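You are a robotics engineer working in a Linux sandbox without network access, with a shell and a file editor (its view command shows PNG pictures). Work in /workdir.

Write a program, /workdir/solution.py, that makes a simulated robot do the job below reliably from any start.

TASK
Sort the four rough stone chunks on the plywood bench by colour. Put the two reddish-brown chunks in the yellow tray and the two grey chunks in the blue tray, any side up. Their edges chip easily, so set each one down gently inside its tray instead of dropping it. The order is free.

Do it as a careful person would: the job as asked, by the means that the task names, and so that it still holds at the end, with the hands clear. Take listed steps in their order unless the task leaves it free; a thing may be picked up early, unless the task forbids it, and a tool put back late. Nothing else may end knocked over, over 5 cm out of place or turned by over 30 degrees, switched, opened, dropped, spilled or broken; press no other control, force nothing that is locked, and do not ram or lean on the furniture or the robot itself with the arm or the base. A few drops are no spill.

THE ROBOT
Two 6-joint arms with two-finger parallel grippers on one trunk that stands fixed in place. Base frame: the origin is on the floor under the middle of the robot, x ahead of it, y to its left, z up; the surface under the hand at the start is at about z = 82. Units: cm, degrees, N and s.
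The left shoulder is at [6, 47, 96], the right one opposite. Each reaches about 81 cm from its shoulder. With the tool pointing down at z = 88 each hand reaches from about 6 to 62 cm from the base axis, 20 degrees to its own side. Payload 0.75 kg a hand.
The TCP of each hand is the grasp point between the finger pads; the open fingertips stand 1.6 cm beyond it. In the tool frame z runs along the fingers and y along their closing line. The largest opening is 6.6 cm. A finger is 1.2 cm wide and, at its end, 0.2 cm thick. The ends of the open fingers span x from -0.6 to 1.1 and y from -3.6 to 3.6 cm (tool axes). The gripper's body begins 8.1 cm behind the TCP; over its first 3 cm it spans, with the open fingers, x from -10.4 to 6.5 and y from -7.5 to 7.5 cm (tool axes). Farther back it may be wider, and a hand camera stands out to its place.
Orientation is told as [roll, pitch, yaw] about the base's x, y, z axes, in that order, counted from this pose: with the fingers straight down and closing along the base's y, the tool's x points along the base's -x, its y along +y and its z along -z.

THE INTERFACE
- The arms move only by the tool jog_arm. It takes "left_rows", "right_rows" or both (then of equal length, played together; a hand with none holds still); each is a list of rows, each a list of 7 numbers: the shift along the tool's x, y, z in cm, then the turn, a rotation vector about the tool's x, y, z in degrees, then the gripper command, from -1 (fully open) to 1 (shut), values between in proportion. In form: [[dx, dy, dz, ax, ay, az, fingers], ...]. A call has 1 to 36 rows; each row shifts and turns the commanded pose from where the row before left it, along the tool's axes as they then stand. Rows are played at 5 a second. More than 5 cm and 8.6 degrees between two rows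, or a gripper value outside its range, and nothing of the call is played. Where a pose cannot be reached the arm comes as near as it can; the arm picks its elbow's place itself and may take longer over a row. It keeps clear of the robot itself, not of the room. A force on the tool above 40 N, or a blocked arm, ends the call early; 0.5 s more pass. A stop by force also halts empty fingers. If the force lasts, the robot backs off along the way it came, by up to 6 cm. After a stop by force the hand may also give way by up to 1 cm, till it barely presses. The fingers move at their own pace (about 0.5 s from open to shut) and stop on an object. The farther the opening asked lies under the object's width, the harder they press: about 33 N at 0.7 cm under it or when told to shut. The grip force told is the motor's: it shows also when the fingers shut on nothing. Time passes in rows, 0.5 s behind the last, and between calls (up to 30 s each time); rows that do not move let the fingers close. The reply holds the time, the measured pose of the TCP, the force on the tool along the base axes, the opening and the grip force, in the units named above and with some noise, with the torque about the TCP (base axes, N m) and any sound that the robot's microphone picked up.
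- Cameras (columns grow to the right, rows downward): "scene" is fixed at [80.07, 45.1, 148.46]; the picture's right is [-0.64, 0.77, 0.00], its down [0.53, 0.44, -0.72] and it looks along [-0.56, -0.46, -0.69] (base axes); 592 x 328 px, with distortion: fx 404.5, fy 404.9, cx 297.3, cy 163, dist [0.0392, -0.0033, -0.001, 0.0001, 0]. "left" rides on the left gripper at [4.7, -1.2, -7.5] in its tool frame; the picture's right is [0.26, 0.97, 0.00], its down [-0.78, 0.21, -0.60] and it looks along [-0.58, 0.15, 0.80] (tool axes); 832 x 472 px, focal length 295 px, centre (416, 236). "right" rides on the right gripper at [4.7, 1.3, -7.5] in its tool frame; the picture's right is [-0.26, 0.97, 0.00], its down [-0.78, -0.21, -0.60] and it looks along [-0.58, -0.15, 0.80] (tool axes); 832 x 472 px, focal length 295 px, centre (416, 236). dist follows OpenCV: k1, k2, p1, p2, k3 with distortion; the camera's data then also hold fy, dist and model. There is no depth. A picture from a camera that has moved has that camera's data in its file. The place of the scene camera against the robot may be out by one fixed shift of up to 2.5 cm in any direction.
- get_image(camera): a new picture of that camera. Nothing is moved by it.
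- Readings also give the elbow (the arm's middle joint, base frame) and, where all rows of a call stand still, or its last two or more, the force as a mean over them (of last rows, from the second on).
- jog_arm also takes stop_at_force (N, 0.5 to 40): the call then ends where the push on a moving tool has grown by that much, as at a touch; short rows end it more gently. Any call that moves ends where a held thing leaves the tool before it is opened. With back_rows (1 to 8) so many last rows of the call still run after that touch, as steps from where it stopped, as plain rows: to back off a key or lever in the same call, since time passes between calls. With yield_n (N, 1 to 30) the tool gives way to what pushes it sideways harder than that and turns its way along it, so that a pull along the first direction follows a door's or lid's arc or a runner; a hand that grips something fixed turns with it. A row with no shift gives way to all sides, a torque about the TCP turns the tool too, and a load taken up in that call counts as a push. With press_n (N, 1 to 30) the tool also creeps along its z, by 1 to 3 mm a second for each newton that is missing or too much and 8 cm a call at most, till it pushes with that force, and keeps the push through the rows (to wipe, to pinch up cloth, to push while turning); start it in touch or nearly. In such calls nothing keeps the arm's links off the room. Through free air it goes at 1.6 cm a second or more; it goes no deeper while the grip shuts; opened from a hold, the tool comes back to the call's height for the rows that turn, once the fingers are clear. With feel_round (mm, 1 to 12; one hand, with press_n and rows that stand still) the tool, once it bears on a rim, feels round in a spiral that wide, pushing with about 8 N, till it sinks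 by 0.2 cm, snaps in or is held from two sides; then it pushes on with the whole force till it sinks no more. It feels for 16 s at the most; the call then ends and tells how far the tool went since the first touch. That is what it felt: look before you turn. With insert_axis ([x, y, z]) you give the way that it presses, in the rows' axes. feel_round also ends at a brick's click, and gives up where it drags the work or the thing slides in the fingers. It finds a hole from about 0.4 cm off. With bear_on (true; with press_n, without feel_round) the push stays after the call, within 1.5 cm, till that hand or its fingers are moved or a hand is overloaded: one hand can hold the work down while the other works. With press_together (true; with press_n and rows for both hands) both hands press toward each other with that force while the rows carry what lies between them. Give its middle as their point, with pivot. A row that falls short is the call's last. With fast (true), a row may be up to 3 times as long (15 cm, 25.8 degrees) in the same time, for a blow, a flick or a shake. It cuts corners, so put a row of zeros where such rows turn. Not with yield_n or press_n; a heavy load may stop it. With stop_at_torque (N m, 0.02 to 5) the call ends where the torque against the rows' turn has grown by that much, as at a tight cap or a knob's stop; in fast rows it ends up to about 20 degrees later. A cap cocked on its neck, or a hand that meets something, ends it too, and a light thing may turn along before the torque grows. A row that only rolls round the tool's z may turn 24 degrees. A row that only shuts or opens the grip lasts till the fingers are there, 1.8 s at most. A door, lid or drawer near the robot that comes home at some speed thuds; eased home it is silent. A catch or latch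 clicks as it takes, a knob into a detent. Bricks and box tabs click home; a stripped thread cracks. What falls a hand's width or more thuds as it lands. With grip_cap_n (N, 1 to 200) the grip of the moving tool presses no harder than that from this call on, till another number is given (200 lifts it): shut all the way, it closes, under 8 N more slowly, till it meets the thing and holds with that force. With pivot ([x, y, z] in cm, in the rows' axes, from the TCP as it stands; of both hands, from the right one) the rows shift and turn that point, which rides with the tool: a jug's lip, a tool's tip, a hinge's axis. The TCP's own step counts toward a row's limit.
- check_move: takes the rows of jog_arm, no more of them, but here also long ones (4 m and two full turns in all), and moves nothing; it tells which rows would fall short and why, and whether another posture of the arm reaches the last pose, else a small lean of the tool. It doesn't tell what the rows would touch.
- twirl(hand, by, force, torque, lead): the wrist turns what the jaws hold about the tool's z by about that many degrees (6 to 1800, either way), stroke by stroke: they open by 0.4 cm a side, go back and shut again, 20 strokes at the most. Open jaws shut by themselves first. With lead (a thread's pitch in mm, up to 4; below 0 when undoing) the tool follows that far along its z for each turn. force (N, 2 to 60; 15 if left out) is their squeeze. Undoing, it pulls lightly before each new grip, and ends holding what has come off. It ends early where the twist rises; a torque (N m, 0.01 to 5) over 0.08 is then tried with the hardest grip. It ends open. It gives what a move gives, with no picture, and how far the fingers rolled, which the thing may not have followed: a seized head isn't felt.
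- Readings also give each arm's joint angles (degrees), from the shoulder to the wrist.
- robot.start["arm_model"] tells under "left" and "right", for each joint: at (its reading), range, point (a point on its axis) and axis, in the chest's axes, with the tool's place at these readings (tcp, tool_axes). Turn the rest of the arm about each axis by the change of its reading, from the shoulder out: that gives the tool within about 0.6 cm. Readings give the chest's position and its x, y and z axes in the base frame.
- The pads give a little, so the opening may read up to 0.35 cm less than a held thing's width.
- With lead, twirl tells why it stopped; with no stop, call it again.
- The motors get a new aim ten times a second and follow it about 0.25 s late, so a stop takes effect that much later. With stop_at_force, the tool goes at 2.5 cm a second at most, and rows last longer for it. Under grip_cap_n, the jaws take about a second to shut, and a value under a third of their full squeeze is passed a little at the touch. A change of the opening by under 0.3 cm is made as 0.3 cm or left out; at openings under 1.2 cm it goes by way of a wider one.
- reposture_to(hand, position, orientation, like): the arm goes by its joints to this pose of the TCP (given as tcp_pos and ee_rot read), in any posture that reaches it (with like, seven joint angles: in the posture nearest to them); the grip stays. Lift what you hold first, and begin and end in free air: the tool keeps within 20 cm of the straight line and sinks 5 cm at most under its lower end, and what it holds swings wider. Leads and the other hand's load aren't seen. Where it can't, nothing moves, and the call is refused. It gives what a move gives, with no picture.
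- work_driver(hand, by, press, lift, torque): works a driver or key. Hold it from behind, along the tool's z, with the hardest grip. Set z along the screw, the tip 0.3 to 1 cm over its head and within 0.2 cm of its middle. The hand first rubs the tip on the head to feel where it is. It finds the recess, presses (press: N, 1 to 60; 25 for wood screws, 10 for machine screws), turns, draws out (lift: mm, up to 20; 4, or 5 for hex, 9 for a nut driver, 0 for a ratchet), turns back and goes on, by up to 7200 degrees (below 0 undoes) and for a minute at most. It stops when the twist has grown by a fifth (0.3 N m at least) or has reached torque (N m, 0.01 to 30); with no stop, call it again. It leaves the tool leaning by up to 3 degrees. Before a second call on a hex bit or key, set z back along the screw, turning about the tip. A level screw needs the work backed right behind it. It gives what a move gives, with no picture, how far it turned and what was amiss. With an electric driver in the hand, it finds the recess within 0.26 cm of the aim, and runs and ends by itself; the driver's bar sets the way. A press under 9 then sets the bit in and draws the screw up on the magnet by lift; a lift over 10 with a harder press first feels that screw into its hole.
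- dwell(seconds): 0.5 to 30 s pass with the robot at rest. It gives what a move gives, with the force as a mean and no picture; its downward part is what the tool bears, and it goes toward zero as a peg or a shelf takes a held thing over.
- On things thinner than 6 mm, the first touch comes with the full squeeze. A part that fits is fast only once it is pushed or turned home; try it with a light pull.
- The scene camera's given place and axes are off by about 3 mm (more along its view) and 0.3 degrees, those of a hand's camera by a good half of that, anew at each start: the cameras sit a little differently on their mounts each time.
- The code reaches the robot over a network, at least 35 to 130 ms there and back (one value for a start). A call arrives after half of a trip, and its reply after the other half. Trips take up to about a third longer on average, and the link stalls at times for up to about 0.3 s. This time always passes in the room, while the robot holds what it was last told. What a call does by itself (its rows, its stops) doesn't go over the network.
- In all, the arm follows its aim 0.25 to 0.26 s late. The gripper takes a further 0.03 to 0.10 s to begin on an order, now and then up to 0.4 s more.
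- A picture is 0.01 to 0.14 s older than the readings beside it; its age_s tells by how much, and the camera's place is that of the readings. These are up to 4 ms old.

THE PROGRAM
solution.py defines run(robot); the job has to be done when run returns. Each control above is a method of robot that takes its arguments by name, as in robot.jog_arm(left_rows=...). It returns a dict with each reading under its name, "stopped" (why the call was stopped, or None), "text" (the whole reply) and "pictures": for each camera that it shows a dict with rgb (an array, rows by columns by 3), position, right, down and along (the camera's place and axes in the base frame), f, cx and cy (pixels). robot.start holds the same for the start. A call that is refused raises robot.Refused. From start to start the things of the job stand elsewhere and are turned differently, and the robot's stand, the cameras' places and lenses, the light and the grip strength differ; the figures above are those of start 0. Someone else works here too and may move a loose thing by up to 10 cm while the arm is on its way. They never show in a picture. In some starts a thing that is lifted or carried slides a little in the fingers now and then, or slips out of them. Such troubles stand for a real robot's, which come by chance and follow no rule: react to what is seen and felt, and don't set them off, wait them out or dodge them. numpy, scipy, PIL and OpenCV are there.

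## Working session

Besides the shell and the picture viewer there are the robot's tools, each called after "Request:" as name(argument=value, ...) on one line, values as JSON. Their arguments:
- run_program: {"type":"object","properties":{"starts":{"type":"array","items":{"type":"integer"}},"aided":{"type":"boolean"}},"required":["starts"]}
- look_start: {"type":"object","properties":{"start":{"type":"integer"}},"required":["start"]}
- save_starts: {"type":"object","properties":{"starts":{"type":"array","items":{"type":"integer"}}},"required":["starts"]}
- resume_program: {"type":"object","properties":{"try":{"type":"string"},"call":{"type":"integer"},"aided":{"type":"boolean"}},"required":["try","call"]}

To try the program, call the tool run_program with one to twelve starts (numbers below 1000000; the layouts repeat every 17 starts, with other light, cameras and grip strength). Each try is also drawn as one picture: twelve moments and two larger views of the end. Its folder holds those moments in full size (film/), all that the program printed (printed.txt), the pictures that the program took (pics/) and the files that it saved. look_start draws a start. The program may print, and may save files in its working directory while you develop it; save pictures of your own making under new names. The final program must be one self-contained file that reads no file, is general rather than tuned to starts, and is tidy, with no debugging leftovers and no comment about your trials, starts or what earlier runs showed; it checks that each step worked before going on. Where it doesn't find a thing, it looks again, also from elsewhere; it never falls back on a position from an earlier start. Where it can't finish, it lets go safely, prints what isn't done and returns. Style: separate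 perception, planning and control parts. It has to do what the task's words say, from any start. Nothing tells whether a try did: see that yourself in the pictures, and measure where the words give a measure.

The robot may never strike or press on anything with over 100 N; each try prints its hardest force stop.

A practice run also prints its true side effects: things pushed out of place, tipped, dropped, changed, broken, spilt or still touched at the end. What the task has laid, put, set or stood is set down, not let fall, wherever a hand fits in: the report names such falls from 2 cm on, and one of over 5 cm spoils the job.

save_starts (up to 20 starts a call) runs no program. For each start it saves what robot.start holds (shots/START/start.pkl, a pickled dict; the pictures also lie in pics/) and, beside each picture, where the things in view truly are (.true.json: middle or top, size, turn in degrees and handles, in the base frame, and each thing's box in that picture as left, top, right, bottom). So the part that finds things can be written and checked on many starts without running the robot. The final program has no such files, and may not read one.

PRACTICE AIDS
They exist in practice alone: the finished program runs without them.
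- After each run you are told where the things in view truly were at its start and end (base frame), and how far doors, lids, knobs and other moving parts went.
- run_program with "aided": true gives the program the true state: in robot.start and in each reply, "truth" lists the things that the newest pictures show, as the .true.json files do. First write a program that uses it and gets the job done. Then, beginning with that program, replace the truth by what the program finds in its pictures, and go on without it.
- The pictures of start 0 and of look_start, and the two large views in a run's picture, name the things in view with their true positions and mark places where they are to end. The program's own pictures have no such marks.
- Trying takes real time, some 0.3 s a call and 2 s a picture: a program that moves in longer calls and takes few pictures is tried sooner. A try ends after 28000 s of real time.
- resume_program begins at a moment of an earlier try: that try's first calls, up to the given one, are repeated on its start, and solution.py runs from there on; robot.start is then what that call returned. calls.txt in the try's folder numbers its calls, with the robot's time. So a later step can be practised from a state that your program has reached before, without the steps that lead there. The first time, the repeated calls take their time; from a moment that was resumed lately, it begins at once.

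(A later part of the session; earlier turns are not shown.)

Request:
run_program(starts=[40812,40813,40814,40815,40816,51207,62318,73429,84540,95651,106762,217873])

```text
start 40812: the program ran to its end; ended at 235 s after 225 calls; force stops 0; side effects: none; picture: runs/050_start40812/film.png
truly, at the start (base frame, cm): rock sample middle [44.7, 3.2, 83.5], turned 165.0 degrees; parts tray middle [49.1, 16.6, 84.0], turned -11.0 degrees; rock sample middle [38.4, -9.1, 83.5], turned -84.0 degrees; parts tray middle [42.6, -20.4, 84.0], turned -171.0 degrees; rock sample middle [56.6, 6.1, 83.5], turned 1.0 degrees; rock sample middle [56.6, -2.7, 83.5], turned -118.0 degrees; blue servo horn middle [63.7, 24.7, 86.3], turned to -40.0 degrees (shut -80.0, open 80.0); circuit board middle [64.2, 8.2, 82.8], turned -92.0 degrees; servo middle [64.0, 26.2, 83.8], turned -86.0 degrees; circuit board middle [64.2, -1.8, 82.8], turned -90.0 degrees; red servo horn middle [64.3, 32.8, 86.3], turned to 50.0 degrees (shut -80.0, open 80.0); servo middle [64.0, 34.2, 83.8], turned -96.0 degrees; battery cell middle [64.0, -23.8, 85.2], turned -70.0 degrees; circuit board middle [64.2, -11.8, 82.8], turned -89.0 degrees
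truly, at the end (base frame, cm): rock sample middle [52.1, 15.7, 83.9], turned 173.0 degrees; parts tray middle [49.2, 16.6, 84.0], turned -11.0 degrees; rock sample middle [46.3, -19.2, 83.9], turned 176.0 degrees; parts tray middle [42.6, -20.4, 84.0], turned -171.0 degrees; rock sample middle [47.1, 17.1, 83.9], turned 73.0 degrees; rock sample middle [40.0, -20.1, 83.9], turned -166.0 degrees; battery cell middle [64.0, -41.8, 85.2], turned -70.0 degrees; red servo horn middle [64.3, 32.8, 86.3], turned to 50.0 degrees (shut -80.0, open 80.0); servo middle [64.0, 34.2, 83.8], turned -96.0 degrees; blue servo horn middle [63.7, 24.7, 86.3], turned to -40.0 degrees (shut -80.0, open 80.0); servo middle [64.0, 26.2, 83.8], turned -86.0 degrees; battery cell middle [64.0, -23.8, 85.2], turned -70.0 degrees; iron lead middle [44.7, -77.1, 82.7]
truly, parts that move: blue servo horn turns from -80 (shut) to 80 (open) degrees: -40 at the start, -40 to -40 on the way, -40 at the end; red servo horn turns from -80 (shut) to 80 (open) degrees: 50 at the start, 50 to 50 on the way, 50 at the end; soldering station switch turns from 0 (shut) to 24 (open) degrees: -0 at the start, -0 to -0 on the way, -0 at the end; board programmer flash key slides from 0 (shut) to 3 (open) mm: -0 at the start, -0 to -0 on the way, -0 at the end; cell tester contact arm turns from 0 (shut) to 110 (open) degrees: 110 at the start, 110 to 110 on the way, 110 at the end; cell tester test key slides from 0 (shut) to 3 (open) mm: -0 at the start, -0 to -0 on the way, -0 at the end; servo tester dial turns from 0 (shut) to 120 (open) degrees: 0 at the start, 0 to 0 on the way, 0 at the end; board programmer safety lid turns from 0 (shut) to 100 (open) degrees: -0 at the start, -0 to -0 on the way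, -0 at the end
Done: 2 of 2 red chunks are known to lie in the yellow tray.
Done: 2 of 2 grey chunks are known to lie in the blue tray.

start 40813: the program ran to its end; ended at 209 s after 191 calls; force stops 0; side effects: none; picture: runs/050_start40813/film.png
truly, at the start (base frame, cm): rock sample middle [36.4, 12.6, 83.5], turned -6.0 degrees; parts tray middle [38.5, 35.9, 84.0], turned 121.0 degrees; rock sample middle [34.7, 2.1, 83.5], turned -101.0 degrees; parts tray middle [39.3, -20.0, 84.0], turned -169.0 degrees; rock sample middle [45.0, 7.1, 83.5], turned 178.0 degrees; rock sample middle [45.3, -4.4, 83.5], turned 73.0 degrees; battery cell middle [51.8, -17.0, 85.2], turned -70.0 degrees; circuit board middle [52.0, -5.0, 82.8], turned -89.0 degrees; circuit board middle [52.0, 5.0, 82.8], turned -90.0 degrees; board programmer flash key middle [64.2, -7.5, 86.5], slid to -0.0 (shut 0.0, open 0.3); circuit board middle [52.0, 15.0, 82.8], turned -92.0 degrees; battery cell middle [51.8, -35.0, 85.2], turned -70.0 degrees; blue servo horn middle [51.5, 31.5, 86.3], turned to -40.0 degrees (shut -80.0, open 80.0); cell tester contact arm middle [67.4, -20.0, 93.5], turned to 110.0 degrees (shut 0.0, open 110.0); board programmer safety lid middle [66.3, 4.8, 87.6], turned to -0.0 degrees (shut 0.0, open 100.0); board programmer firmware dial middle [69.2, -5.6, 87.2], turned to 0.0 degrees (shut 0.0, open 120.0)
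truly, at the end (base frame, cm): rock sample middle [37.4, 38.0, 83.9], turned -66.0 degrees; parts tray middle [38.5, 35.9, 84.0], turned 121.0 degrees; rock sample middle [42.6, -18.7, 83.9], turned -160.0 degrees; parts tray middle [39.2, -19.6, 84.0], turned -171.0 degrees; rock sample middle [40.6, 32.5, 83.9], turned 119.0 degrees; rock sample middle [36.5, -19.9, 83.9], turned 79.0 degrees; servo middle [51.8, 41.0, 83.8], turned -96.0 degrees; battery cell middle [51.8, -35.0, 85.2], turned -70.0 degrees; blue servo horn middle [51.5, 31.5, 86.3], turned to -40.0 degrees (shut -80.0, open 80.0); servo middle [51.8, 33.0, 83.8], turned -86.0 degrees; soldering station switch middle [48.8, -64.0, 86.0], turned to -0.0 degrees (shut 0.0, open 24.0); iron lead middle [34.7, -72.1, 82.7]; battery cell middle [51.8, -17.0, 85.2], turned -70.0 degrees; soldering station heat dial middle [48.2, -70.8, 85.4], turned to 0.0 degrees (shut 0.0, open 120.0); encoder test rig zero key middle [68.3, -51.0, 99.5], slid to -0.0 (shut 0.0, open 0.3); encoder test rig handwheel middle [67.6, -46.0, 90.3], turned to 0.0 degrees (shut 0.0, open 360.0)
truly, parts that move: board programmer flash key slides from 0 (shut) to 3 (open) mm: -0 at the start, -0 to -0 on the way, -0 at the end; blue servo horn turns from -80 (shut) to 80 (open) degrees: -40 at the start, -40 to -40 on the way, -40 at the end; cell tester contact arm turns from 0 (shut) to 110 (open) degrees: 110 at the start, 110 to 110 on the way, 110 at the end; board programmer safety lid turns from 0 (shut) to 100 (open) degrees: -0 at the start, -0 to -0 on the way, -0 at the end; board programmer firmware dial turns from 0 (shut) to 120 (open) degrees: 0 at the start, 0 to 0 on the way, 0 at the end; soldering station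 switch turns from 0 (shut) to 24 (open) degrees: -0 at the start, -0 to -0 on the way, -0 at the end; encoder test rig handwheel turns from 0 (shut) to 360 (open) degrees: 0 at the start, 0 to 0 on the way, 0 at the end; cell tester test key slides from 0 (shut) to 3 (open) mm: -0 at the start, -0 to -0 on the way, -0 at the end
Done: 2 of 2 red chunks are known to lie in the yellow tray.
Done: 2 of 2 grey chunks are known to lie in the blue tray.

start 40814: the program ran to its end; ended at 208 s after 191 calls; force stops 0; side effects: none; picture: runs/050_start40814/film.png
truly, at the start (base frame, cm): rock sample middle [33.7, 8.3, 83.5], turned -2.0 degrees; parts tray middle [46.8, 33.0, 84.0], turned 97.0 degrees; rock sample middle [37.1, -1.9, 83.5], turned 33.0 degrees; parts tray middle [40.1, -16.9, 84.0], turned -41.0 degrees; rock sample middle [43.8, 12.4, 83.5], turned -84.0 degrees; rock sample middle [45.2, -1.7, 83.5], turned -84.0 degrees; battery cell middle [56.0, -17.0, 85.2], turned -70.0 degrees; circuit board middle [56.2, 15.0, 82.8], turned -92.0 degrees; blue servo horn middle [55.7, 31.5, 86.3], turned to -40.0 degrees (shut -80.0, open 80.0); circuit board middle [56.2, -5.0, 82.8], turned -89.0 degrees; circuit board middle [56.2, 5.0, 82.8], turned -90.0 degrees; servo middle [56.0, 33.0, 83.8], turned -86.0 degrees; red servo horn middle [56.3, 39.6, 86.3], turned to 50.0 degrees (shut -80.0, open 80.0); servo middle [56.0, 41.0, 83.8], turned -96.0 degrees; servo tester dial middle [70.0, 24.0, 88.2], turned to 0.0 degrees (shut 0.0, open 120.0); battery cell middle [56.0, -35.0, 85.2], turned -70.0 degrees
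truly, at the end (base frame, cm): rock sample middle [46.7, 35.9, 83.9], turned -88.0 degrees; parts tray middle [46.9, 32.9, 84.0], turned 97.0 degrees; rock sample middle [41.9, -19.0, 83.9], turned -141.0 degrees; parts tray middle [39.8, -17.1, 84.0], turned -41.0 degrees; rock sample middle [47.5, 29.5, 83.9], turned -88.0 degrees; rock sample middle [37.5, -15.2, 83.9], turned -137.0 degrees; red servo horn middle [56.3, 39.6, 86.3], turned to 50.0 degrees (shut -80.0, open 80.0); blue servo horn middle [55.7, 31.5, 86.3], turned to -40.0 degrees (shut -80.0, open 80.0); servo middle [56.0, 41.0, 83.8], turned -96.0 degrees; battery cell middle [56.0, -35.0, 85.2], turned -70.0 degrees; servo middle [56.0, 33.0, 83.8], turned -86.0 degrees; soldering station switch middle [53.8, -64.0, 86.0], turned to -0.0 degrees (shut 0.0, open 24.0); iron lead middle [39.7, -72.1, 82.7]; soldering station heat dial middle [53.2, -70.8, 85.4], turned to 0.0 degrees (shut 0.0, open 120.0); battery cell middle [56.0, -17.0, 85.2], turned -70.0 degrees; circuit board middle [56.2, 15.0, 82.8], turned -92.0 degrees
truly, parts that move: blue servo horn turns from -80 (shut) to 80 (open) degrees: -40 at the start, -40 to -40 on the way, -40 at the end; red servo horn turns from -80 (shut) to 80 (open) degrees: 50 at the start, 50 to 50 on the way, 50 at the end; servo tester dial turns from 0 (shut) to 120 (open) degrees: 0 at the start, 0 to 0 on the way, 0 at the end; board programmer flash key slides from 0 (shut) to 3 (open) mm: -0 at the start, -0 to -0 on the way, -0 at the end; soldering station heat dial turns from 0 (shut) to 120 (open) degrees: 0 at the start, 0 to 0 on the way, 0 at the end; encoder test rig zero key slides from 0 (shut) to 3 (open) mm: -0 at the start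, -0 to -0 on the way, -0 at the end; cell tester contact arm turns from 0 (shut) to 110 (open) degrees: 110 at the start, 110 to 110 on the way, 110 at the end; soldering station switch turns from 0 (shut) to 24 (open) degrees: -0 at the start, -0 to -0 on the way, -0 at the end
Done: 2 of 2 red chunks are known to lie in the yellow tray.
Done: 2 of 2 grey chunks are known to lie in the blue tray.

start 40815: the program ran to its end; ended at 216 s after 196 calls; force stops 0; side effects: none; picture: runs/050_start40815/film.png
truly, at the start (base frame, cm): rock sample middle [46.6, 7.8, 83.5], turned -93.0 degrees; parts tray middle [45.9, 32.7, 84.0], turned -27.0 degrees; rock sample middle [35.9, 0.6, 83.5], turned -140.0 degrees; parts tray middle [41.1, -20.5, 84.0], turned 100.0 degrees; rock sample middle [47.0, 15.3, 83.5], turned -73.0 degrees; rock sample middle [47.7, -2.2, 83.5], turned -177.0 degrees; blue servo horn middle [58.7, 29.4, 86.3], turned to -40.0 degrees (shut -80.0, open 80.0); servo middle [59.0, 30.9, 83.8], turned -86.0 degrees; red servo horn middle [59.3, 37.5, 86.3], turned to 50.0 degrees (shut -80.0, open 80.0); circuit board middle [59.2, 12.9, 82.8], turned -92.0 degrees; servo middle [59.0, 38.9, 83.8], turned -96.0 degrees; circuit board middle [59.2, -7.1, 82.8], turned -89.0 degrees; battery cell middle [59.0, -19.1, 85.2], turned -70.0 degrees; circuit board middle [59.2, 2.9, 82.8], turned -90.0 degrees; servo tester dial middle [70.0, 19.0, 88.2], turned to 0.0 degrees (shut 0.0, open 120.0)
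truly, at the end (base frame, cm): rock sample middle [43.3, 33.9, 83.9], turned -43.0 degrees; parts tray middle [46.0, 32.6, 84.0], turned -27.0 degrees; rock sample middle [40.6, -16.8, 83.9], turned -86.0 degrees; parts tray middle [41.2, -20.4, 84.0], turned 100.0 degrees; rock sample middle [49.0, 31.0, 83.9], turned -32.0 degrees; rock sample middle [40.9, -22.2, 83.9], turned -78.0 degrees; red servo horn middle [59.3, 37.5, 86.3], turned to 50.0 degrees (shut -80.0, open 80.0); battery cell middle [59.0, -37.1, 85.2], turned -70.0 degrees; servo middle [59.0, 38.9, 83.8], turned -96.0 degrees; blue servo horn middle [58.7, 29.4, 86.3], turned to -40.0 degrees (shut -80.0, open 80.0); servo middle [59.0, 30.9, 83.8], turned -86.0 degrees; battery cell middle [59.0, -19.1, 85.2], turned -70.0 degrees; iron lead middle [39.7, -77.1, 82.7]
truly, parts that move: blue servo horn turns from -80 (shut) to 80 (open) degrees: -40 at the start, -40 to -40 on the way, -40 at the end; red servo horn turns from -80 (shut) to 80 (open) degrees: 50 at the start, 50 to 50 on the way, 50 at the end; servo tester dial turns from 0 (shut) to 120 (open) degrees: 0 at the start, 0 to 0 on the way, 0 at the end; cell tester contact arm turns from 0 (shut) to 110 (open) degrees: 110 at the start, 110 to 110 on the way, 110 at the end; board programmer flash key slides from 0 (shut) to 3 (open) mm: -0 at the start, -0 to -0 on the way, -0 at the end; cell tester test key slides from 0 (shut) to 3 (open) mm: -0 at the start, -0 to -0 on the way, -0 at the end; board programmer firmware dial turns from 0 (shut) to 120 (open) degrees: 0 at the start, 0 to 0 on the way, 0 at the end; board programmer safety lid turns from 0 (shut) to 100 (open) degrees: -0 at the start, -0 to -0 on the way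, -0 at the end
the chunk has moved between two looks
Done: 2 of 2 red chunks are known to lie in the yellow tray.
Done: 2 of 2 grey chunks are known to lie in the blue tray.

start 40816: the program ran to its end; ended at 193 s after 187 calls; force stops 0; side effects: none; picture: runs/050_start40816/film.png
truly, at the start (base frame, cm): rock sample middle [42.0, 4.1, 83.5], turned -70.0 degrees; parts tray middle [38.6, 26.2, 84.0], turned -6.0 degrees; rock sample middle [39.7, -4.8, 83.5], turned -170.0 degrees; parts tray middle [47.8, -29.1, 84.0], turned 57.0 degrees; rock sample middle [50.5, 8.5, 83.5], turned 107.0 degrees; rock sample middle [49.9, -0.9, 83.5], turned -151.0 degrees; battery cell middle [59.0, -20.0, 85.2], turned -70.0 degrees; circuit board middle [59.2, 12.0, 82.8], turned -92.0 degrees; blue servo horn middle [58.7, 28.5, 86.3], turned to -40.0 degrees (shut -80.0, open 80.0); circuit board middle [59.2, -8.0, 82.8], turned -89.0 degrees; circuit board middle [59.2, 2.0, 82.8], turned -90.0 degrees; servo middle [59.0, 30.0, 83.8], turned -86.0 degrees; red servo horn middle [59.3, 36.6, 86.3], turned to 50.0 degrees (shut -80.0, open 80.0); battery cell middle [59.0, -38.0, 85.2], turned -70.0 degrees; servo middle [59.0, 38.0, 83.8], turned -96.0 degrees; servo tester dial middle [70.0, 24.0, 88.2], turned to 0.0 degrees (shut 0.0, open 120.0)
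truly, at the end (base frame, cm): rock sample middle [41.8, 25.5, 83.9], turned -17.0 degrees; parts tray middle [38.7, 26.1, 84.0], turned -6.0 degrees; rock sample middle [50.2, -25.7, 83.9], turned 178.0 degrees; parts tray middle [47.9, -29.0, 84.0], turned 57.0 degrees; rock sample middle [35.7, 26.1, 83.9], turned 153.0 degrees; rock sample middle [47.3, -30.2, 83.9], turned -124.0 degrees; red servo horn middle [59.3, 36.6, 86.3], turned to 50.0 degrees (shut -80.0, open 80.0); battery cell middle [59.0, -38.0, 85.2], turned -70.0 degrees; servo middle [59.0, 38.0, 83.8], turned -96.0 degrees; blue servo horn middle [58.7, 28.5, 86.3], turned to -40.0 degrees (shut -80.0, open 80.0); soldering station switch middle [53.8, -64.0, 86.0], turned to -0.0 degrees (shut 0.0, open 24.0); servo middle [59.0, 30.0, 83.8], turned -86.0 degrees; iron lead middle [39.7, -72.1, 82.7]; battery cell middle [59.0, -20.0, 85.2], turned -70.0 degrees
truly, parts that move: blue servo horn turns from -80 (shut) to 80 (open) degrees: -40 at the start, -40 to -40 on the way, -40 at the end; red servo horn turns from -80 (shut) to 80 (open) degrees: 50 at the start, 50 to 50 on the way, 50 at the end; servo tester dial turns from 0 (shut) to 120 (open) degrees: 0 at the start, 0 to 0 on the way, 0 at the end; board programmer flash key slides from 0 (shut) to 3 (open) mm: -0 at the start, -0 to -0 on the way, -0 at the end; cell tester contact arm turns from 0 (shut) to 110 (open) degrees: 110 at the start, 110 to 110 on the way, 110 at the end; soldering station switch turns from 0 (shut) to 24 (open) degrees: -0 at the start, -0 to -0 on the way, -0 at the end; soldering station heat dial turns from 0 (shut) to 120 (open) degrees: 0 at the start, 0 to 0 on the way, 0 at the end; cell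 tester test key slides from 0 (shut) to 3 (open) mm: -0 at the start, -0 to -0 on the way, -0 at the end
Done: 2 of 2 red chunks are known to lie in the yellow tray.
Done: 2 of 2 grey chunks are known to lie in the blue tray.

start 51207: the program ran to its end; ended at 194 s after 191 calls; force stops 0; side effects: none; picture: runs/050_start51207/film.png
truly, at the start (base frame, cm): rock sample middle [33.4, 0.2, 83.5], turned -165.0 degrees; parts tray middle [39.5, 24.2, 84.0], turned -6.0 degrees; rock sample middle [34.2, -6.9, 83.5], turned -177.0 degrees; parts tray middle [38.9, -21.7, 84.0], turned 57.0 degrees; rock sample middle [45.6, 7.6, 83.5], turned 28.0 degrees; rock sample middle [42.0, -3.0, 83.5], turned 101.0 degrees; battery cell middle [55.3, -17.0, 85.2], turned -70.0 degrees; circuit board middle [55.5, 15.0, 82.8], turned -92.0 degrees; circuit board middle [55.5, -5.0, 82.8], turned -89.0 degrees; circuit board middle [55.5, 5.0, 82.8], turned -90.0 degrees; blue servo horn middle [55.0, 31.5, 86.3], turned to -40.0 degrees (shut -80.0, open 80.0); servo middle [55.3, 33.0, 83.8], turned -86.0 degrees; battery cell middle [55.3, -35.0, 85.2], turned -70.0 degrees; board programmer flash key middle [69.2, -7.5, 86.5], slid to -0.0 (shut 0.0, open 0.3); cell tester contact arm middle [72.4, -20.0, 93.5], turned to 110.0 degrees (shut 0.0, open 110.0); servo tester dial middle [70.0, 24.0, 88.2], turned to 0.0 degrees (shut 0.0, open 120.0)
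truly, at the end (base frame, cm): rock sample middle [36.6, 24.2, 83.9], turned -38.0 degrees; parts tray middle [39.6, 24.1, 84.0], turned -6.0 degrees; rock sample middle [40.7, -18.6, 83.9], turned -177.0 degrees; parts tray middle [38.6, -21.4, 84.0], turned 57.0 degrees; rock sample middle [43.1, 23.6, 83.9], turned -7.0 degrees; rock sample middle [37.2, -23.3, 83.9], turned 43.0 degrees; red servo horn middle [55.6, 39.6, 86.3], turned to 50.0 degrees (shut -80.0, open 80.0); battery cell middle [55.3, -35.0, 85.2], turned -70.0 degrees; servo middle [55.3, 41.0, 83.8], turned -96.0 degrees; blue servo horn middle [55.0, 31.5, 86.3], turned to -40.0 degrees (shut -80.0, open 80.0); servo middle [55.3, 33.0, 83.8], turned -86.0 degrees; soldering station switch middle [53.8, -64.0, 86.0], turned to -0.0 degrees (shut 0.0, open 24.0); iron lead middle [39.7, -72.1, 82.7]; battery cell middle [55.3, -17.0, 85.2], turned -70.0 degrees; circuit board middle [55.5, 15.0, 82.8], turned -92.0 degrees; encoder test rig zero key middle [73.3, -51.0, 99.5], slid to -0.0 (shut 0.0, open 0.3)
truly, parts that move: blue servo horn turns from -80 (shut) to 80 (open) degrees: -40 at the start, -40 to -40 on the way, -40 at the end; board programmer flash key slides from 0 (shut) to 3 (open) mm: -0 at the start, -0 to -0 on the way, -0 at the end; cell tester contact arm turns from 0 (shut) to 110 (open) degrees: 110 at the start, 110 to 110 on the way, 110 at the end; servo tester dial turns from 0 (shut) to 120 (open) degrees: 0 at the start, 0 to 0 on the way, 0 at the end; cell tester test key slides from 0 (shut) to 3 (open) mm: -0 at the start, -0 to -0 on the way, -0 at the end; soldering station switch turns from 0 (shut) to 24 (open) degrees: -0 at the start, -0 to -0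 on the way, -0 at the end; encoder test rig handwheel turns from 0 (shut) to 360 (open) degrees: 0 at the start, 0 to 0 on the way, 0 at the end; red servo horn turns from -80 (shut) to 80 (open) degrees: 50 at the start, 50 to 50 on the way, 50 at the end
Done: 2 of 2 red chunks are known to lie in the yellow tray.
Done: 2 of 2 grey chunks are known to lie in the blue tray.

start 62318: the program ran to its end; ended at 234 s after 234 calls; force stops 0; side effects: none; picture: runs/050_start62318/film.png
truly, at the start (base frame, cm): rock sample middle [36.4, 12.6, 83.5], turned -6.0 degrees; parts tray middle [38.5, 35.9, 84.0], turned 121.0 degrees; rock sample middle [34.7, 2.1, 83.5], turned -101.0 degrees; parts tray middle [39.3, -20.0, 84.0], turned -169.0 degrees; rock sample middle [45.0, 7.1, 83.5], turned 178.0 degrees; rock sample middle [45.3, -4.3, 83.5], turned 73.0 degrees; circuit board middle [52.0, -5.0, 82.8], turned -89.0 degrees; battery cell middle [51.8, -17.0, 85.2], turned -70.0 degrees; circuit board middle [52.0, 5.0, 82.8], turned -90.0 degrees; blue servo horn middle [51.5, 31.5, 86.3], turned to -40.0 degrees (shut -80.0, open 80.0); circuit board middle [52.0, 15.0, 82.8], turned -92.0 degrees; servo middle [51.8, 33.0, 83.8], turned -86.0 degrees; red servo horn middle [52.1, 39.6, 86.3], turned to 50.0 degrees (shut -80.0, open 80.0); board programmer flash key middle [64.2, -7.5, 86.5], slid to -0.0 (shut 0.0, open 0.3); servo middle [51.8, 41.0, 83.8], turned -96.0 degrees; servo tester dial middle [65.0, 24.0, 88.2], turned to 0.0 degrees (shut 0.0, open 120.0)
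truly, at the end (base frame, cm): rock sample middle [37.0, 38.2, 83.9], turned -59.0 degrees; parts tray middle [38.6, 35.9, 84.0], turned 121.0 degrees; rock sample middle [42.8, -18.9, 83.9], turned -170.0 degrees; parts tray middle [39.3, -19.9, 84.0], turned -170.0 degrees; rock sample middle [40.5, 33.0, 83.9], turned 117.0 degrees; rock sample middle [36.5, -19.7, 83.9], turned 85.0 degrees; servo middle [51.8, 41.0, 83.8], turned -96.0 degrees; battery cell middle [51.8, -35.0, 85.2], turned -70.0 degrees; blue servo horn middle [51.5, 31.5, 86.3], turned to -40.0 degrees (shut -80.0, open 80.0); servo middle [51.8, 33.0, 83.8], turned -86.0 degrees; soldering station switch middle [48.8, -64.0, 86.0], turned to -0.0 degrees (shut 0.0, open 24.0); iron lead middle [34.7, -72.1, 82.7]; battery cell middle [51.8, -17.0, 85.2], turned -70.0 degrees; soldering station heat dial middle [48.2, -70.8, 85.4], turned to 0.0 degrees (shut 0.0, open 120.0); encoder test rig zero key middle [68.3, -51.0, 99.5], slid to -0.0 (shut 0.0, open 0.3); encoder test rig handwheel middle [67.6, -46.0, 90.3], turned to 0.0 degrees (shut 0.0, open 360.0)
truly, parts that move: blue servo horn turns from -80 (shut) to 80 (open) degrees: -40 at the start, -40 to -40 on the way, -40 at the end; red servo horn turns from -80 (shut) to 80 (open) degrees: 50 at the start, 50 to 50 on the way, 50 at the end; board programmer flash key slides from 0 (shut) to 3 (open) mm: -0 at the start, -0 to -0 on the way, -0 at the end; servo tester dial turns from 0 (shut) to 120 (open) degrees: 0 at the start, 0 to 0 on the way, 0 at the end; soldering station switch turns from 0 (shut) to 24 (open) degrees: -0 at the start, -0 to -0 on the way, -0 at the end; encoder test rig handwheel turns from 0 (shut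) to 360 (open) degrees: 0 at the start, 0 to 0 on the way, 0 at the end; cell tester contact arm turns from 0 (shut) to 110 (open) degrees: 110 at the start, 110 to 110 on the way, 110 at the end; cell tester test key slides from 0 (shut) to 3 (open) mm: -0 at the start, -0 to -0 on the way, -0 at the end
the chunk slipped out of the fingers
the chunk slipped out of the fingers
Done: 2 of 2 red chunks are known to lie in the yellow tray.
Done: 2 of 2 grey chunks are known to lie in the blue tray.

start 73429: the program ran to its end; ended at 267 s after 233 calls; force stops 0; side effects: none; picture: runs/050_start73429/film.png
truly, at the start (base frame, cm): rock sample middle [42.8, 12.2, 83.5], turned -97.0 degrees; parts tray middle [45.2, 30.1, 84.0], turned 68.0 degrees; rock sample middle [41.2, 2.1, 83.5], turned -97.0 degrees; parts tray middle [43.9, -14.3, 84.0], turned 33.0 degrees; rock sample middle [50.2, 13.1, 83.5], turned -166.0 degrees; rock sample middle [55.6, 6.2, 83.5], turned 160.0 degrees; battery cell middle [64.0, -12.9, 85.2], turned -70.0 degrees; circuit board middle [64.2, -0.9, 82.8], turned -89.0 degrees; blue servo horn middle [63.7, 35.6, 86.3], turned to -40.0 degrees (shut -80.0, open 80.0); circuit board middle [64.2, 19.1, 82.8], turned -92.0 degrees; circuit board middle [64.2, 9.1, 82.8], turned -90.0 degrees; battery cell middle [64.0, -30.9, 85.2], turned -70.0 degrees; servo middle [64.0, 37.1, 83.8], turned -86.0 degrees; red servo horn middle [64.3, 43.7, 86.3], turned to 50.0 degrees (shut -80.0, open 80.0); board programmer flash key middle [74.2, -7.5, 86.5], slid to -0.0 (shut 0.0, open 0.3); servo middle [64.0, 45.1, 83.8], turned -96.0 degrees
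truly, at the end (base frame, cm): rock sample middle [43.9, 27.3, 83.9], turned -139.0 degrees; parts tray middle [45.2, 30.1, 84.0], turned 68.0 degrees; rock sample middle [46.5, -12.4, 83.9], turned -145.0 degrees; parts tray middle [43.9, -14.5, 84.0], turned 32.0 degrees; rock sample middle [46.5, 32.7, 83.9], turned -74.0 degrees; rock sample middle [41.3, -15.3, 83.9], turned 96.0 degrees; red servo horn middle [64.3, 43.7, 86.3], turned to 50.0 degrees (shut -80.0, open 80.0); iron lead middle [44.7, -72.1, 82.7]; servo middle [64.0, 45.1, 83.8], turned -96.0 degrees; soldering station switch middle [58.8, -64.0, 86.0], turned to -0.0 degrees (shut 0.0, open 24.0); battery cell middle [64.0, -30.9, 85.2], turned -70.0 degrees
truly, parts that move: blue servo horn turns from -80 (shut) to 80 (open) degrees: -40 at the start, -40 to -40 on the way, -40 at the end; red servo horn turns from -80 (shut) to 80 (open) degrees: 50 at the start, 50 to 50 on the way, 50 at the end; board programmer flash key slides from 0 (shut) to 3 (open) mm: -0 at the start, -0 to -0 on the way, -0 at the end; cell tester contact arm turns from 0 (shut) to 110 (open) degrees: 110 at the start, 110 to 110 on the way, 110 at the end; cell tester test key slides from 0 (shut) to 3 (open) mm: -0 at the start, -0 to -0 on the way, -0 at the end; servo tester dial turns from 0 (shut) to 120 (open) degrees: 0 at the start, 0 to 0 on the way, 0 at the end; board programmer safety lid turns from 0 (shut) to 100 (open) degrees: -0 at the start, -0 to -0 on the way, -0 at the end; board programmer firmware dial turns from 0 (shut) to 120 (open) degrees: 0 at the start, 0 to 0 on the way, 0 at the end
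Done: 2 of 2 red chunks are known to lie in the yellow tray.
Done: 2 of 2 grey chunks are known to lie in the blue tray.

start 84540: the program ran to its end; ended at 209 s after 194 calls; force stops 0; side effects: none; picture: runs/050_start84540/film.png
truly, at the start (base frame, cm): rock sample middle [42.0, 4.1, 83.5], turned -70.0 degrees; parts tray middle [38.6, 26.2, 84.0], turned -6.0 degrees; rock sample middle [39.7, -4.8, 83.5], turned -170.0 degrees; parts tray middle [47.8, -29.1, 84.0], turned 57.0 degrees; rock sample middle [50.5, 8.5, 83.5], turned 107.0 degrees; rock sample middle [49.9, -0.9, 83.5], turned -151.0 degrees; battery cell middle [59.0, -20.0, 85.2], turned -70.0 degrees; circuit board middle [59.2, 12.0, 82.8], turned -92.0 degrees; circuit board middle [59.2, -8.0, 82.8], turned -89.0 degrees; circuit board middle [59.2, 2.0, 82.8], turned -90.0 degrees; blue servo horn middle [58.7, 28.5, 86.3], turned to -40.0 degrees (shut -80.0, open 80.0); battery cell middle [59.0, -38.0, 85.2], turned -70.0 degrees; servo middle [59.0, 30.0, 83.8], turned -86.0 degrees; cell tester contact arm middle [72.4, -20.0, 93.5], turned to 110.0 degrees (shut 0.0, open 110.0); board programmer flash key middle [69.2, -7.5, 86.5], slid to -0.0 (shut 0.0, open 0.3); cell tester test key middle [70.2, -28.0, 86.7], slid to -0.0 (shut 0.0, open 0.3)
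truly, at the end (base frame, cm): rock sample middle [41.6, 25.8, 83.9], turned -25.0 degrees; parts tray middle [38.7, 26.1, 84.0], turned -6.0 degrees; rock sample middle [49.9, -25.9, 83.9], turned 177.0 degrees; parts tray middle [47.9, -29.0, 84.0], turned 57.0 degrees; rock sample middle [35.4, 26.1, 83.9], turned 158.0 degrees; rock sample middle [47.0, -30.4, 83.9], turned -123.0 degrees; red servo horn middle [59.3, 36.6, 86.3], turned to 50.0 degrees (shut -80.0, open 80.0); battery cell middle [59.0, -38.0, 85.2], turned -70.0 degrees; servo middle [59.0, 38.0, 83.8], turned -96.0 degrees; blue servo horn middle [58.7, 28.5, 86.3], turned to -40.0 degrees (shut -80.0, open 80.0); soldering station switch middle [53.8, -64.0, 86.0], turned to -0.0 degrees (shut 0.0, open 24.0); servo middle [59.0, 30.0, 83.8], turned -86.0 degrees; iron lead middle [39.7, -72.1, 82.7]; battery cell middle [59.0, -20.0, 85.2], turned -70.0 degrees; soldering station heat dial middle [53.2, -70.8, 85.4], turned to 0.0 degrees (shut 0.0, open 120.0); encoder test rig zero key middle [73.3, -51.0, 99.5], slid to -0.0 (shut 0.0, open 0.3)
truly, parts that move: blue servo horn turns from -80 (shut) to 80 (open) degrees: -40 at the start, -40 to -40 on the way, -40 at the end; cell tester contact arm turns from 0 (shut) to 110 (open) degrees: 110 at the start, 110 to 110 on the way, 110 at the end; board programmer flash key slides from 0 (shut) to 3 (open) mm: -0 at the start, -0 to -0 on the way, -0 at the end; cell tester test key slides from 0 (shut) to 3 (open) mm: -0 at the start, -0 to -0 on the way, -0 at the end; board programmer firmware dial turns from 0 (shut) to 120 (open) degrees: 0 at the start, 0 to 0 on the way, 0 at the end; soldering station switch turns from 0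 (shut) to 24 (open) degrees: -0 at the start, -0 to -0 on the way, -0 at the end; soldering station heat dial turns from 0 (shut) to 120 (open) degrees: 0 at the start, 0 to 0 on the way, 0 at the end; encoder test rig zero key slides from 0 (shut) to 3 (open) mm: -0 at the start, -0 to -0 on the way, -0 at the end
Done: 2 of 2 red chunks are known to lie in the yellow tray.
Done: 2 of 2 grey chunks are known to lie in the blue tray.

start 95651: the program ran to its end; ended at 264 s after 237 calls; force stops 0; side effects: none; picture: runs/050_start95651/film.png
truly, at the start (base frame, cm): rock sample middle [35.2, 8.6, 83.5], turned 22.0 degrees; parts tray middle [37.4, 33.4, 84.0], turned 69.0 degrees; rock sample middle [37.0, 0.8, 83.5], turned -56.0 degrees; parts tray middle [44.3, -18.3, 84.0], turned 80.0 degrees; rock sample middle [46.6, 12.4, 83.5], turned 14.0 degrees; rock sample middle [48.1, 2.4, 83.5], turned -85.0 degrees; battery cell middle [55.4, -17.0, 85.2], turned -70.0 degrees; circuit board middle [55.6, -5.0, 82.8], turned -89.0 degrees; circuit board middle [55.6, 5.0, 82.8], turned -90.0 degrees; circuit board middle [55.6, 15.0, 82.8], turned -92.0 degrees; blue servo horn middle [55.1, 31.5, 86.3], turned to -40.0 degrees (shut -80.0, open 80.0); servo middle [55.4, 33.0, 83.8], turned -86.0 degrees; battery cell middle [55.4, -35.0, 85.2], turned -70.0 degrees; board programmer flash key middle [69.2, -7.5, 86.5], slid to -0.0 (shut 0.0, open 0.3); red servo horn middle [55.7, 39.6, 86.3], turned to 50.0 degrees (shut -80.0, open 80.0); servo middle [55.4, 41.0, 83.8], turned -96.0 degrees
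truly, at the end (base frame, cm): rock sample middle [38.7, 36.8, 83.9], turned -117.0 degrees; parts tray middle [37.0, 33.6, 84.0], turned 70.0 degrees; rock sample middle [45.0, -14.5, 83.9], turned -113.0 degrees; parts tray middle [44.4, -18.2, 84.0], turned 80.0 degrees; rock sample middle [36.0, 30.7, 83.9], turned -101.0 degrees; rock sample middle [43.9, -20.8, 83.9], turned -105.0 degrees; red servo horn middle [55.7, 39.6, 86.3], turned to 50.0 degrees (shut -80.0, open 80.0); servo middle [55.4, 41.0, 83.8], turned -96.0 degrees; blue servo horn middle [55.1, 31.5, 86.3], turned to -40.0 degrees (shut -80.0, open 80.0); battery cell middle [55.4, -35.0, 85.2], turned -70.0 degrees; servo middle [55.4, 33.0, 83.8], turned -86.0 degrees; soldering station switch middle [53.8, -64.0, 86.0], turned to -0.0 degrees (shut 0.0, open 24.0); iron lead middle [39.7, -72.1, 82.7]; battery cell middle [55.4, -17.0, 85.2], turned -70.0 degrees; soldering station heat dial middle [53.2, -70.8, 85.4], turned to 0.0 degrees (shut 0.0, open 120.0); circuit board middle [55.6, 15.0, 82.8], turned -92.0 degrees
truly, parts that move: blue servo horn turns from -80 (shut) to 80 (open) degrees: -40 at the start, -40 to -40 on the way, -40 at the end; board programmer flash key slides from 0 (shut) to 3 (open) mm: -0 at the start, -0 to -0 on the way, -0 at the end; red servo horn turns from -80 (shut) to 80 (open) degrees: 50 at the start, 50 to 50 on the way, 50 at the end; soldering station switch turns from 0 (shut) to 24 (open) degrees: -0 at the start, -0 to -0 on the way, -0 at the end; soldering station heat dial turns from 0 (shut) to 120 (open) degrees: 0 at the start, 0 to 0 on the way, 0 at the end; cell tester contact arm turns from 0 (shut) to 110 (open) degrees: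 110 at the start, 110 to 110 on the way, 110 at the end; cell tester test key slides from 0 (shut) to 3 (open) mm: -0 at the start, -0 to -0 on the way, -0 at the end; servo tester dial turns from 0 (shut) to 120 (open) degrees: 0 at the start, 0 to 0 on the way, 0 at the end
Done: 2 of 2 red chunks are known to lie in the yellow tray.
Done: 2 of 2 grey chunks are known to lie in the blue tray.

start 106762: the program ran to its end; ended at 216 s after 193 calls; force stops 0; side effects: none; picture: runs/050_start106762/film.png
truly, at the start (base frame, cm): rock sample middle [38.9, 11.0, 83.5], turned -128.0 degrees; parts tray middle [43.6, 32.3, 84.0], turned -58.0 degrees; rock sample middle [34.5, -3.0, 83.5], turned 153.0 degrees; parts tray middle [41.6, -23.9, 84.0], turned -19.0 degrees; rock sample middle [48.4, 12.3, 83.5], turned 96.0 degrees; rock sample middle [43.7, 3.6, 83.5], turned 170.0 degrees; battery cell middle [55.0, -17.0, 85.2], turned -70.0 degrees; circuit board middle [55.2, -5.0, 82.8], turned -89.0 degrees; circuit board middle [55.2, 5.0, 82.8], turned -90.0 degrees; circuit board middle [55.2, 15.0, 82.8], turned -92.0 degrees; blue servo horn middle [54.7, 31.5, 86.3], turned to -40.0 degrees (shut -80.0, open 80.0); battery cell middle [55.0, -35.0, 85.2], turned -70.0 degrees; servo middle [55.0, 33.0, 83.8], turned -86.0 degrees; board programmer flash key middle [69.2, -7.5, 86.5], slid to -0.0 (shut 0.0, open 0.3); red servo horn middle [55.3, 39.6, 86.3], turned to 50.0 degrees (shut -80.0, open 80.0); cell tester contact arm middle [72.4, -20.0, 93.5], turned to 110.0 degrees (shut 0.0, open 110.0)
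truly, at the end (base frame, cm): rock sample middle [42.3, 34.3, 83.9], turned -93.0 degrees; parts tray middle [43.6, 32.2, 84.0], turned -58.0 degrees; rock sample middle [45.0, -25.3, 83.9], turned 95.0 degrees; parts tray middle [41.4, -24.1, 84.0], turned -18.0 degrees; rock sample middle [45.5, 29.3, 83.9], turned 42.0 degrees; rock sample middle [39.5, -23.4, 83.9], turned 137.0 degrees; red servo horn middle [55.3, 39.6, 86.3], turned to 50.0 degrees (shut -80.0, open 80.0); servo middle [55.0, 41.0, 83.8], turned -96.0 degrees; blue servo horn middle [54.7, 31.5, 86.3], turned to -40.0 degrees (shut -80.0, open 80.0); battery cell middle [55.0, -35.0, 85.2], turned -70.0 degrees; servo middle [55.0, 33.0, 83.8], turned -86.0 degrees; soldering station switch middle [53.8, -64.0, 86.0], turned to -0.0 degrees (shut 0.0, open 24.0); iron lead middle [39.7, -72.1, 82.7]; battery cell middle [55.0, -17.0, 85.2], turned -70.0 degrees; circuit board middle [55.2, 15.0, 82.8], turned -92.0 degrees; encoder test rig zero key middle [73.3, -51.0, 99.5], slid to -0.0 (shut 0.0, open 0.3)
truly, parts that move: blue servo horn turns from -80 (shut) to 80 (open) degrees: -40 at the start, -40 to -40 on the way, -40 at the end; board programmer flash key slides from 0 (shut) to 3 (open) mm: -0 at the start, -0 to -0 on the way, -0 at the end; red servo horn turns from -80 (shut) to 80 (open) degrees: 50 at the start, 50 to 50 on the way, 50 at the end; cell tester contact arm turns from 0 (shut) to 110 (open) degrees: 110 at the start, 110 to 110 on the way, 110 at the end; cell tester test key slides from 0 (shut) to 3 (open) mm: -0 at the start, -0 to -0 on the way, -0 at the end; soldering station heat dial turns from 0 (shut) to 120 (open) degrees: 0 at the start, 0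 to 0 on the way, 0 at the end; servo tester dial turns from 0 (shut) to 120 (open) degrees: 0 at the start, 0 to 0 on the way, 0 at the end; board programmer safety lid turns from 0 (shut) to 100 (open) degrees: -0 at the start, -0 to -0 on the way, -0 at the end
Done: 2 of 2 red chunks are known to lie in the yellow tray.
Done: 2 of 2 grey chunks are known to lie in the blue tray.

start 217873: the program ran to its end; ended at 380 s after 384 calls; force stops 0; side effects: none; picture: runs/050_start217873/film.png
truly, at the start (base frame, cm): rock sample middle [33.1, 11.3, 83.5], turned -109.0 degrees; parts tray middle [40.5, 25.3, 84.0], turned -64.0 degrees; rock sample middle [37.1, 1.4, 83.5], turned 11.0 degrees; parts tray middle [46.0, -22.4, 84.0], turned 154.0 degrees; rock sample middle [45.9, 11.3, 83.5], turned 159.0 degrees; rock sample middle [46.7, -0.5, 83.5], turned 39.0 degrees; blue servo horn middle [58.7, 30.4, 86.3], turned to -40.0 degrees (shut -80.0, open 80.0); circuit board middle [59.2, 13.9, 82.8], turned -92.0 degrees; servo middle [59.0, 31.9, 83.8], turned -86.0 degrees; red servo horn middle [59.3, 38.5, 86.3], turned to 50.0 degrees (shut -80.0, open 80.0); circuit board middle [59.2, 3.9, 82.8], turned -90.0 degrees; servo middle [59.0, 39.9, 83.8], turned -96.0 degrees; servo tester dial middle [70.0, 19.0, 88.2], turned to 0.0 degrees (shut 0.0, open 120.0); battery cell middle [59.0, -18.1, 85.2], turned -70.0 degrees; circuit board middle [59.2, -6.1, 82.8], turned -89.0 degrees; board programmer safety lid middle [71.3, -0.2, 87.6], turned to -0.0 degrees (shut 0.0, open 100.0)
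truly, at the end (base frame, cm): rock sample middle [41.9, 22.1, 83.9], turned 161.0 degrees; parts tray middle [40.2, 25.2, 84.0], turned -63.0 degrees; rock sample middle [48.0, -24.1, 83.9], turned -73.0 degrees; parts tray middle [44.8, -23.6, 84.0], turned 161.0 degrees; rock sample middle [39.3, 27.7, 83.9], turned 111.0 degrees; rock sample middle [42.2, -22.6, 83.9], turned -12.0 degrees; red servo horn middle [59.3, 38.5, 86.3], turned to 50.0 degrees (shut -80.0, open 80.0); servo middle [59.0, 39.9, 83.8], turned -96.0 degrees; battery cell middle [59.0, -36.1, 85.2], turned -70.0 degrees; servo middle [59.0, 31.9, 83.8], turned -86.0 degrees; soldering station switch middle [53.8, -69.0, 86.0], turned to -0.0 degrees (shut 0.0, open 24.0); iron lead middle [39.7, -77.1, 82.7]; battery cell middle [59.0, -18.1, 85.2], turned -70.0 degrees
truly, parts that move: blue servo horn turns from -80 (shut) to 80 (open) degrees: -40 at the start, -40 to -40 on the way, -40 at the end; red servo horn turns from -80 (shut) to 80 (open) degrees: 50 at the start, 50 to 50 on the way, 50 at the end; servo tester dial turns from 0 (shut) to 120 (open) degrees: 0 at the start, 0 to 0 on the way, 0 at the end; board programmer safety lid turns from 0 (shut) to 100 (open) degrees: -0 at the start, -0 to -0 on the way, -0 at the end; soldering station switch turns from 0 (shut) to 24 (open) degrees: -0 at the start, -0 to -0 on the way, -0 at the end; cell tester contact arm turns from 0 (shut) to 110 (open) degrees: 110 at the start, 110 to 110 on the way, 110 at the end; board programmer flash key slides from 0 (shut) to 3 (open) mm: -0 at the start, -0 to -0 on the way, -0 at the end; cell tester test key slides from 0 (shut) to 3 (open) mm: -0 at the start, -0 to -0 on the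 way, -0 at the end
the tray is not round the chunk
the tray is not round the chunk
the tray is not round the chunk
the tray is not round the chunk
the chunk slipped out of the fingers
Done: 2 of 2 red chunks are known to lie in the yellow tray.
Done: 2 of 2 grey chunks are known to lie in the blue tray.
```

View /workdir/runs/050_start217873/film.png

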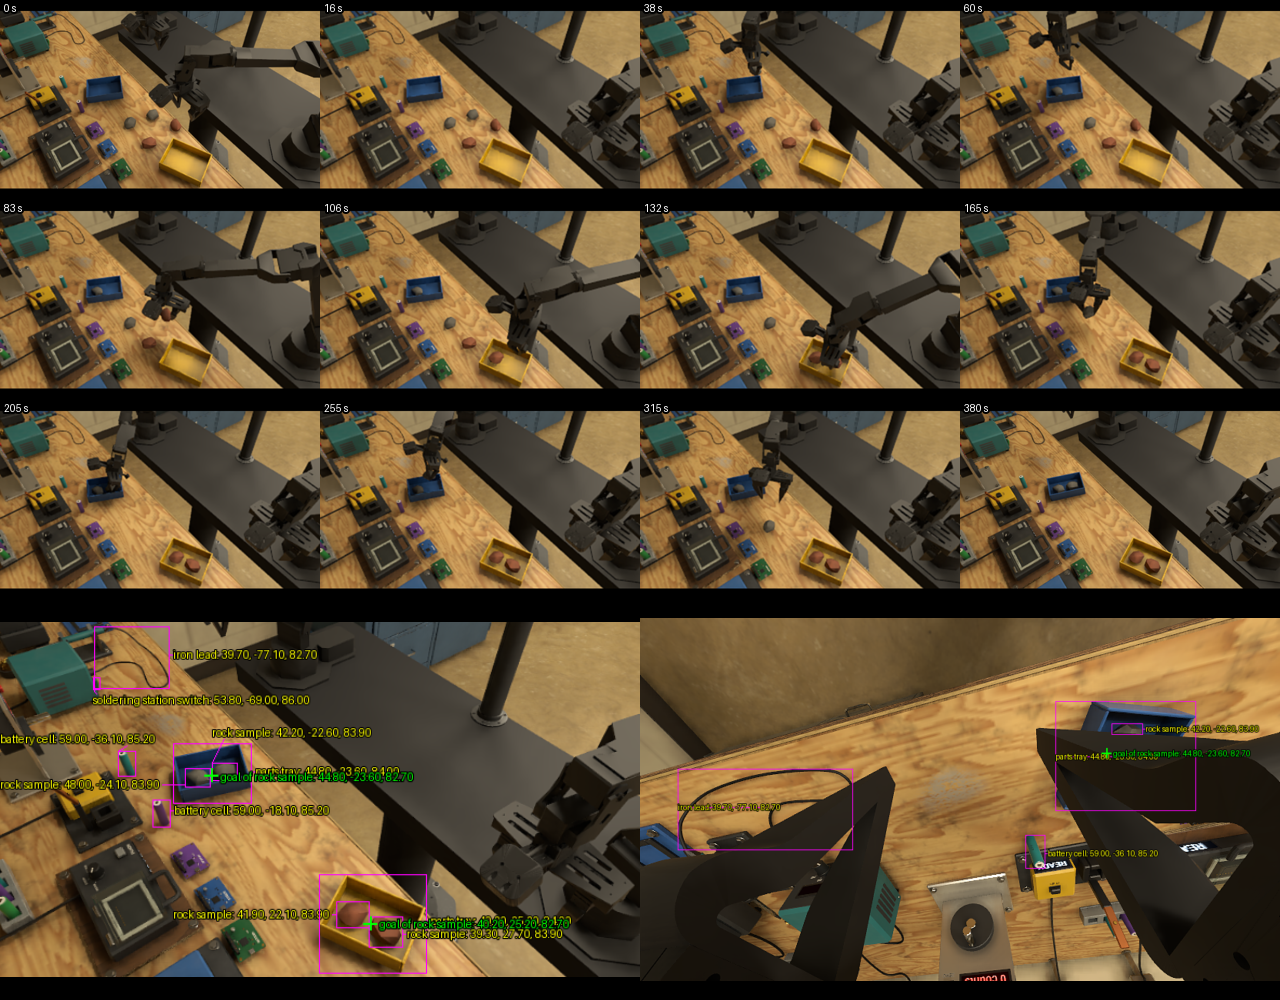

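```bash
cd /workdir && grep -n get_image runs/050_start217873/calls.txt | awk -F: '{print $2}' | awk '{printf "%s@%s ", $1, $2}'; echo; ls runs/050_start217873/pics | grep png | tr '\n' ' '; cat t_one.py; cat mont.py; cat lib.py | head -60
```

```text
3@5.7 5@8.4 8@13.5 11@19.8 13@21.4 15@22.9 25@30.1 30@38.2 32@39.8 34@41.9 50@54.7 54@60.3 57@66.1 59@69.3 61@70.8 72@78.7 77@86.6 79@88.1 81@90.2 95@101.6 99@106.1 101@108.3 103@110.3 105@111.8 116@119.8 120@125.6 122@127.1 138@139.9 142@144.6 145@150.9 147@152.6 149@154.1 159@161.1 163@167.7 165@169.4 167@171.5 183@184.6 186@188.2 188@190.0 190@192.1 206@205.1 228@229.1 230@232.4 232@234.1 234@235.6 244@242.6 248@248.6 250@250.3 252@252.4 268@265.3 271@268.8 273@270.5 275@272.3 291@285.4 314@309.9 316@312.9 318@314.7 320@316.2 330@323.2 335@330.6 337@333.7 339@335.3 341@336.8 352@344.5 356@350.6 358@352.3 360@354.5 376@367.3 380@372.1 383@377.1 
000_left.png 000_right.png 000_scene.png 004_scene.png 006_right.png 010_left.png 014_right.png 017_right.png 019_right.png 030_right.png 037_right.png 039_right.png 041_right.png 060_right.png 065_right.png 069_left.png 071_left.png 073_left.png 086_left.png 092_left.png 094_left.png 097_left.png 113_left.png 118_left.png 120_left.png 122_left.png 125_left.png 137_left.png 142_left.png 144_left.png 162_left.png 166_left.png 170_right.png 172_right.png 174_right.png 185_right.png 190_right.png 192_right.png 194_right.png 212_right.png 215_right.png 217_right.png 219_right.png 237_right.png 261_right.png 263_right.png 265_right.png 267_right.png 278_right.png 282_right.png 284_right.png 286_right.png 303_right.png 307_right.png 309_right.png 311_right.png 328_right.png 352_right.png 354_right.png 357_right.png 359_right.png 369_right.png 374_right.png 377_right.png 379_right.png 381_right.png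 392_right.png 396_right.png 399_right.png 401_right.png 417_right.png 422_right.png 425_left.png import sys,json,numpy as np,cv2,final_v2 as S
from PIL import Image
np.set_printoptions(precision=2,suppress=True,linewidth=200)
RT={'right':(np.array([[-0.26,0.97,0],[-0.78,-0.21,-0.6],[-0.58,-0.15,0.8]]).T,[4.7,1.3,-7.5]),'left':(np.array([[0.26,0.97,0],[-0.78,0.21,-0.6],[-0.58,0.15,0.8]]).T,[4.7,-1.2,-7.5])}
def load(p):
    d=json.load(open(p+'.json')); d['rgb']=np.array(Image.open(p+'.png').convert('RGB')); return d
def view(d,n,gap=4.0,holding=True):
    h=n.split('_')[1]; pic=load(d+n); cam=S.Camera.of(pic); axes=cam.axes@np.linalg.inv(RT[h][0])
    u,_,vt=np.linalg.svd(axes); axes=u@vt
    v=S.View(pic,S.wood_tint(load(d+'000_'+h)),(cam.position-axes@RT[h][1],axes,gap,holding)); v.rgb=pic['rgb']; return v
if __name__=='__main__':
    d='runs/027_start10200/pics/'
    V=[view(d,n) for n in ('135_right','137_right','139_right')]
    exp=S.Tray('blue',np.array([45.8,-8.1]),88.)
    for k in (1,2,3):
        f=S.fit_tray(V[:k],'blue',exp); print(k,f and (f.tray,f.skew,f.doubt))
    ims=[]
    for v in V:
        im=v.rgb.copy(); im2=im.copy(); im2[v.trays['blue']]=(0,255,255); im2[v.hidden]//=2
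        b=S.tray_border(v,'blue',exp.centre)
        if b:
            for p in b[0]: cv2.circle(im,tuple(map(int,p)),2,(255,0,0),-1)
        print(b and (len(b[0]),b[1]))
        ims.append(np.hstack([im,im2]))
    Image.fromarray(np.vstack(ims)).resize((1040,885)).save('v_one.png')
import sys,glob,cv2,numpy as np,os
def mont(files,out,cols=3,w=620):
    ims=[]
    for f in files:
        im=cv2.imread(f) if isinstance(f,str) else f
        im=cv2.resize(im,(w,int(w*472/832)),interpolation=cv2.INTER_AREA)
        if isinstance(f,str): cv2.putText(im,os.path.basename(f),(4,16),0,.5,(255,255,255),1)
        ims.append(im)
    while len(ims)%cols: ims.append(ims[0]*0)
    cv2.imwrite(out,np.vstack([np.hstack(ims[i:i+cols]) for i in range(0,len(ims),cols)]))
if __name__=='__main__': mont(sys.argv[2:],sys.argv[1])
import glob,types,sys,numpy as np
np.set_printoptions(precision=2,suppress=True,linewidth=220)
def source(): return ''.join(open(f).read() for f in sorted(glob.glob('/workdir/src/p*.py')))
def load():
    src=source()
    m=types.ModuleType('S');sys.modules['S']=m
    open('/tmp/S.py','w').write(src)
    exec(compile(src,'/tmp/S.py','exec'),m.__dict__);return m
S=load()
R0=np.diag([-1.,1.,-1.])
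def hand(r,h,holding=False): return np.array(r[h+'_tcp_pos']),S.turn('xyz',r[h+'_ee_rot'])@R0,r[h+'_finger_gap'],holding
import pickle,cv2,os
class Run:
    """Pictures of a run by the trace's call number."""
    def __init__(s,d):
        s.d='/workdir/runs/'+d; s.start,s.log=pickle.load(open(s.d+'/log.pkl','rb'))
        files=sorted((f for f in glob.glob(s.d+'/pics/*.png') if not os.path.basename(f).startswith('000')),key=lambda f:int(os.path.basename(f).split('_')[0]))
        gets=[e for e in s.log if e[1]=='get_image']; assert len(files)==len(gets),(len(files),len(gets))
        s.file={e[0]:f for e,f in zip(gets,files)}; s.e={e[0]:e for e in s.log}
        s.tint={c:S.wood_tint(s.start['pictures'][c]) for c in ('left','right','scene')}
    def cam(s,n): return s.e[n][2]['camera']
    def pic(s,n): return dict(s.e[n][3]['pictures'][s.cam(n)],rgb=cv2.imread(s.file[n])[...,::-1].copy())
    def last(s,n,h):
        for m in range(n,0,-1):
            if h+'_rows' in s.e[m][2]: return s.e[m]
    def holding(s,n):
        h=s.cam(n); e=h!='scene' and s.last(n,h)
        return bool(e) and e[2][h+'_rows'][-1][6]==1 and e[3][h+'_finger_gap']>1.8
    def view(s,n):
        h=s.cam(n)
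        return S.View(s.pic(n),s.tint[h],None if h=='scene' else hand(s.last(n,h)[3],h,s.holding(n)))
    def truth(s,n): return s.e[n][3].get('truth')
def show(run,ns,out='/tmp/m.png',cols=3,w=620):
    import mont; ims=[]
    for n in ns:
        im=cv2.imread(run.file[n]); cv2.putText(im,str(n),(6,30),0,1,(255,255,255),2); ims.append(im)
    mont.mont(ims,out,cols,w)
```

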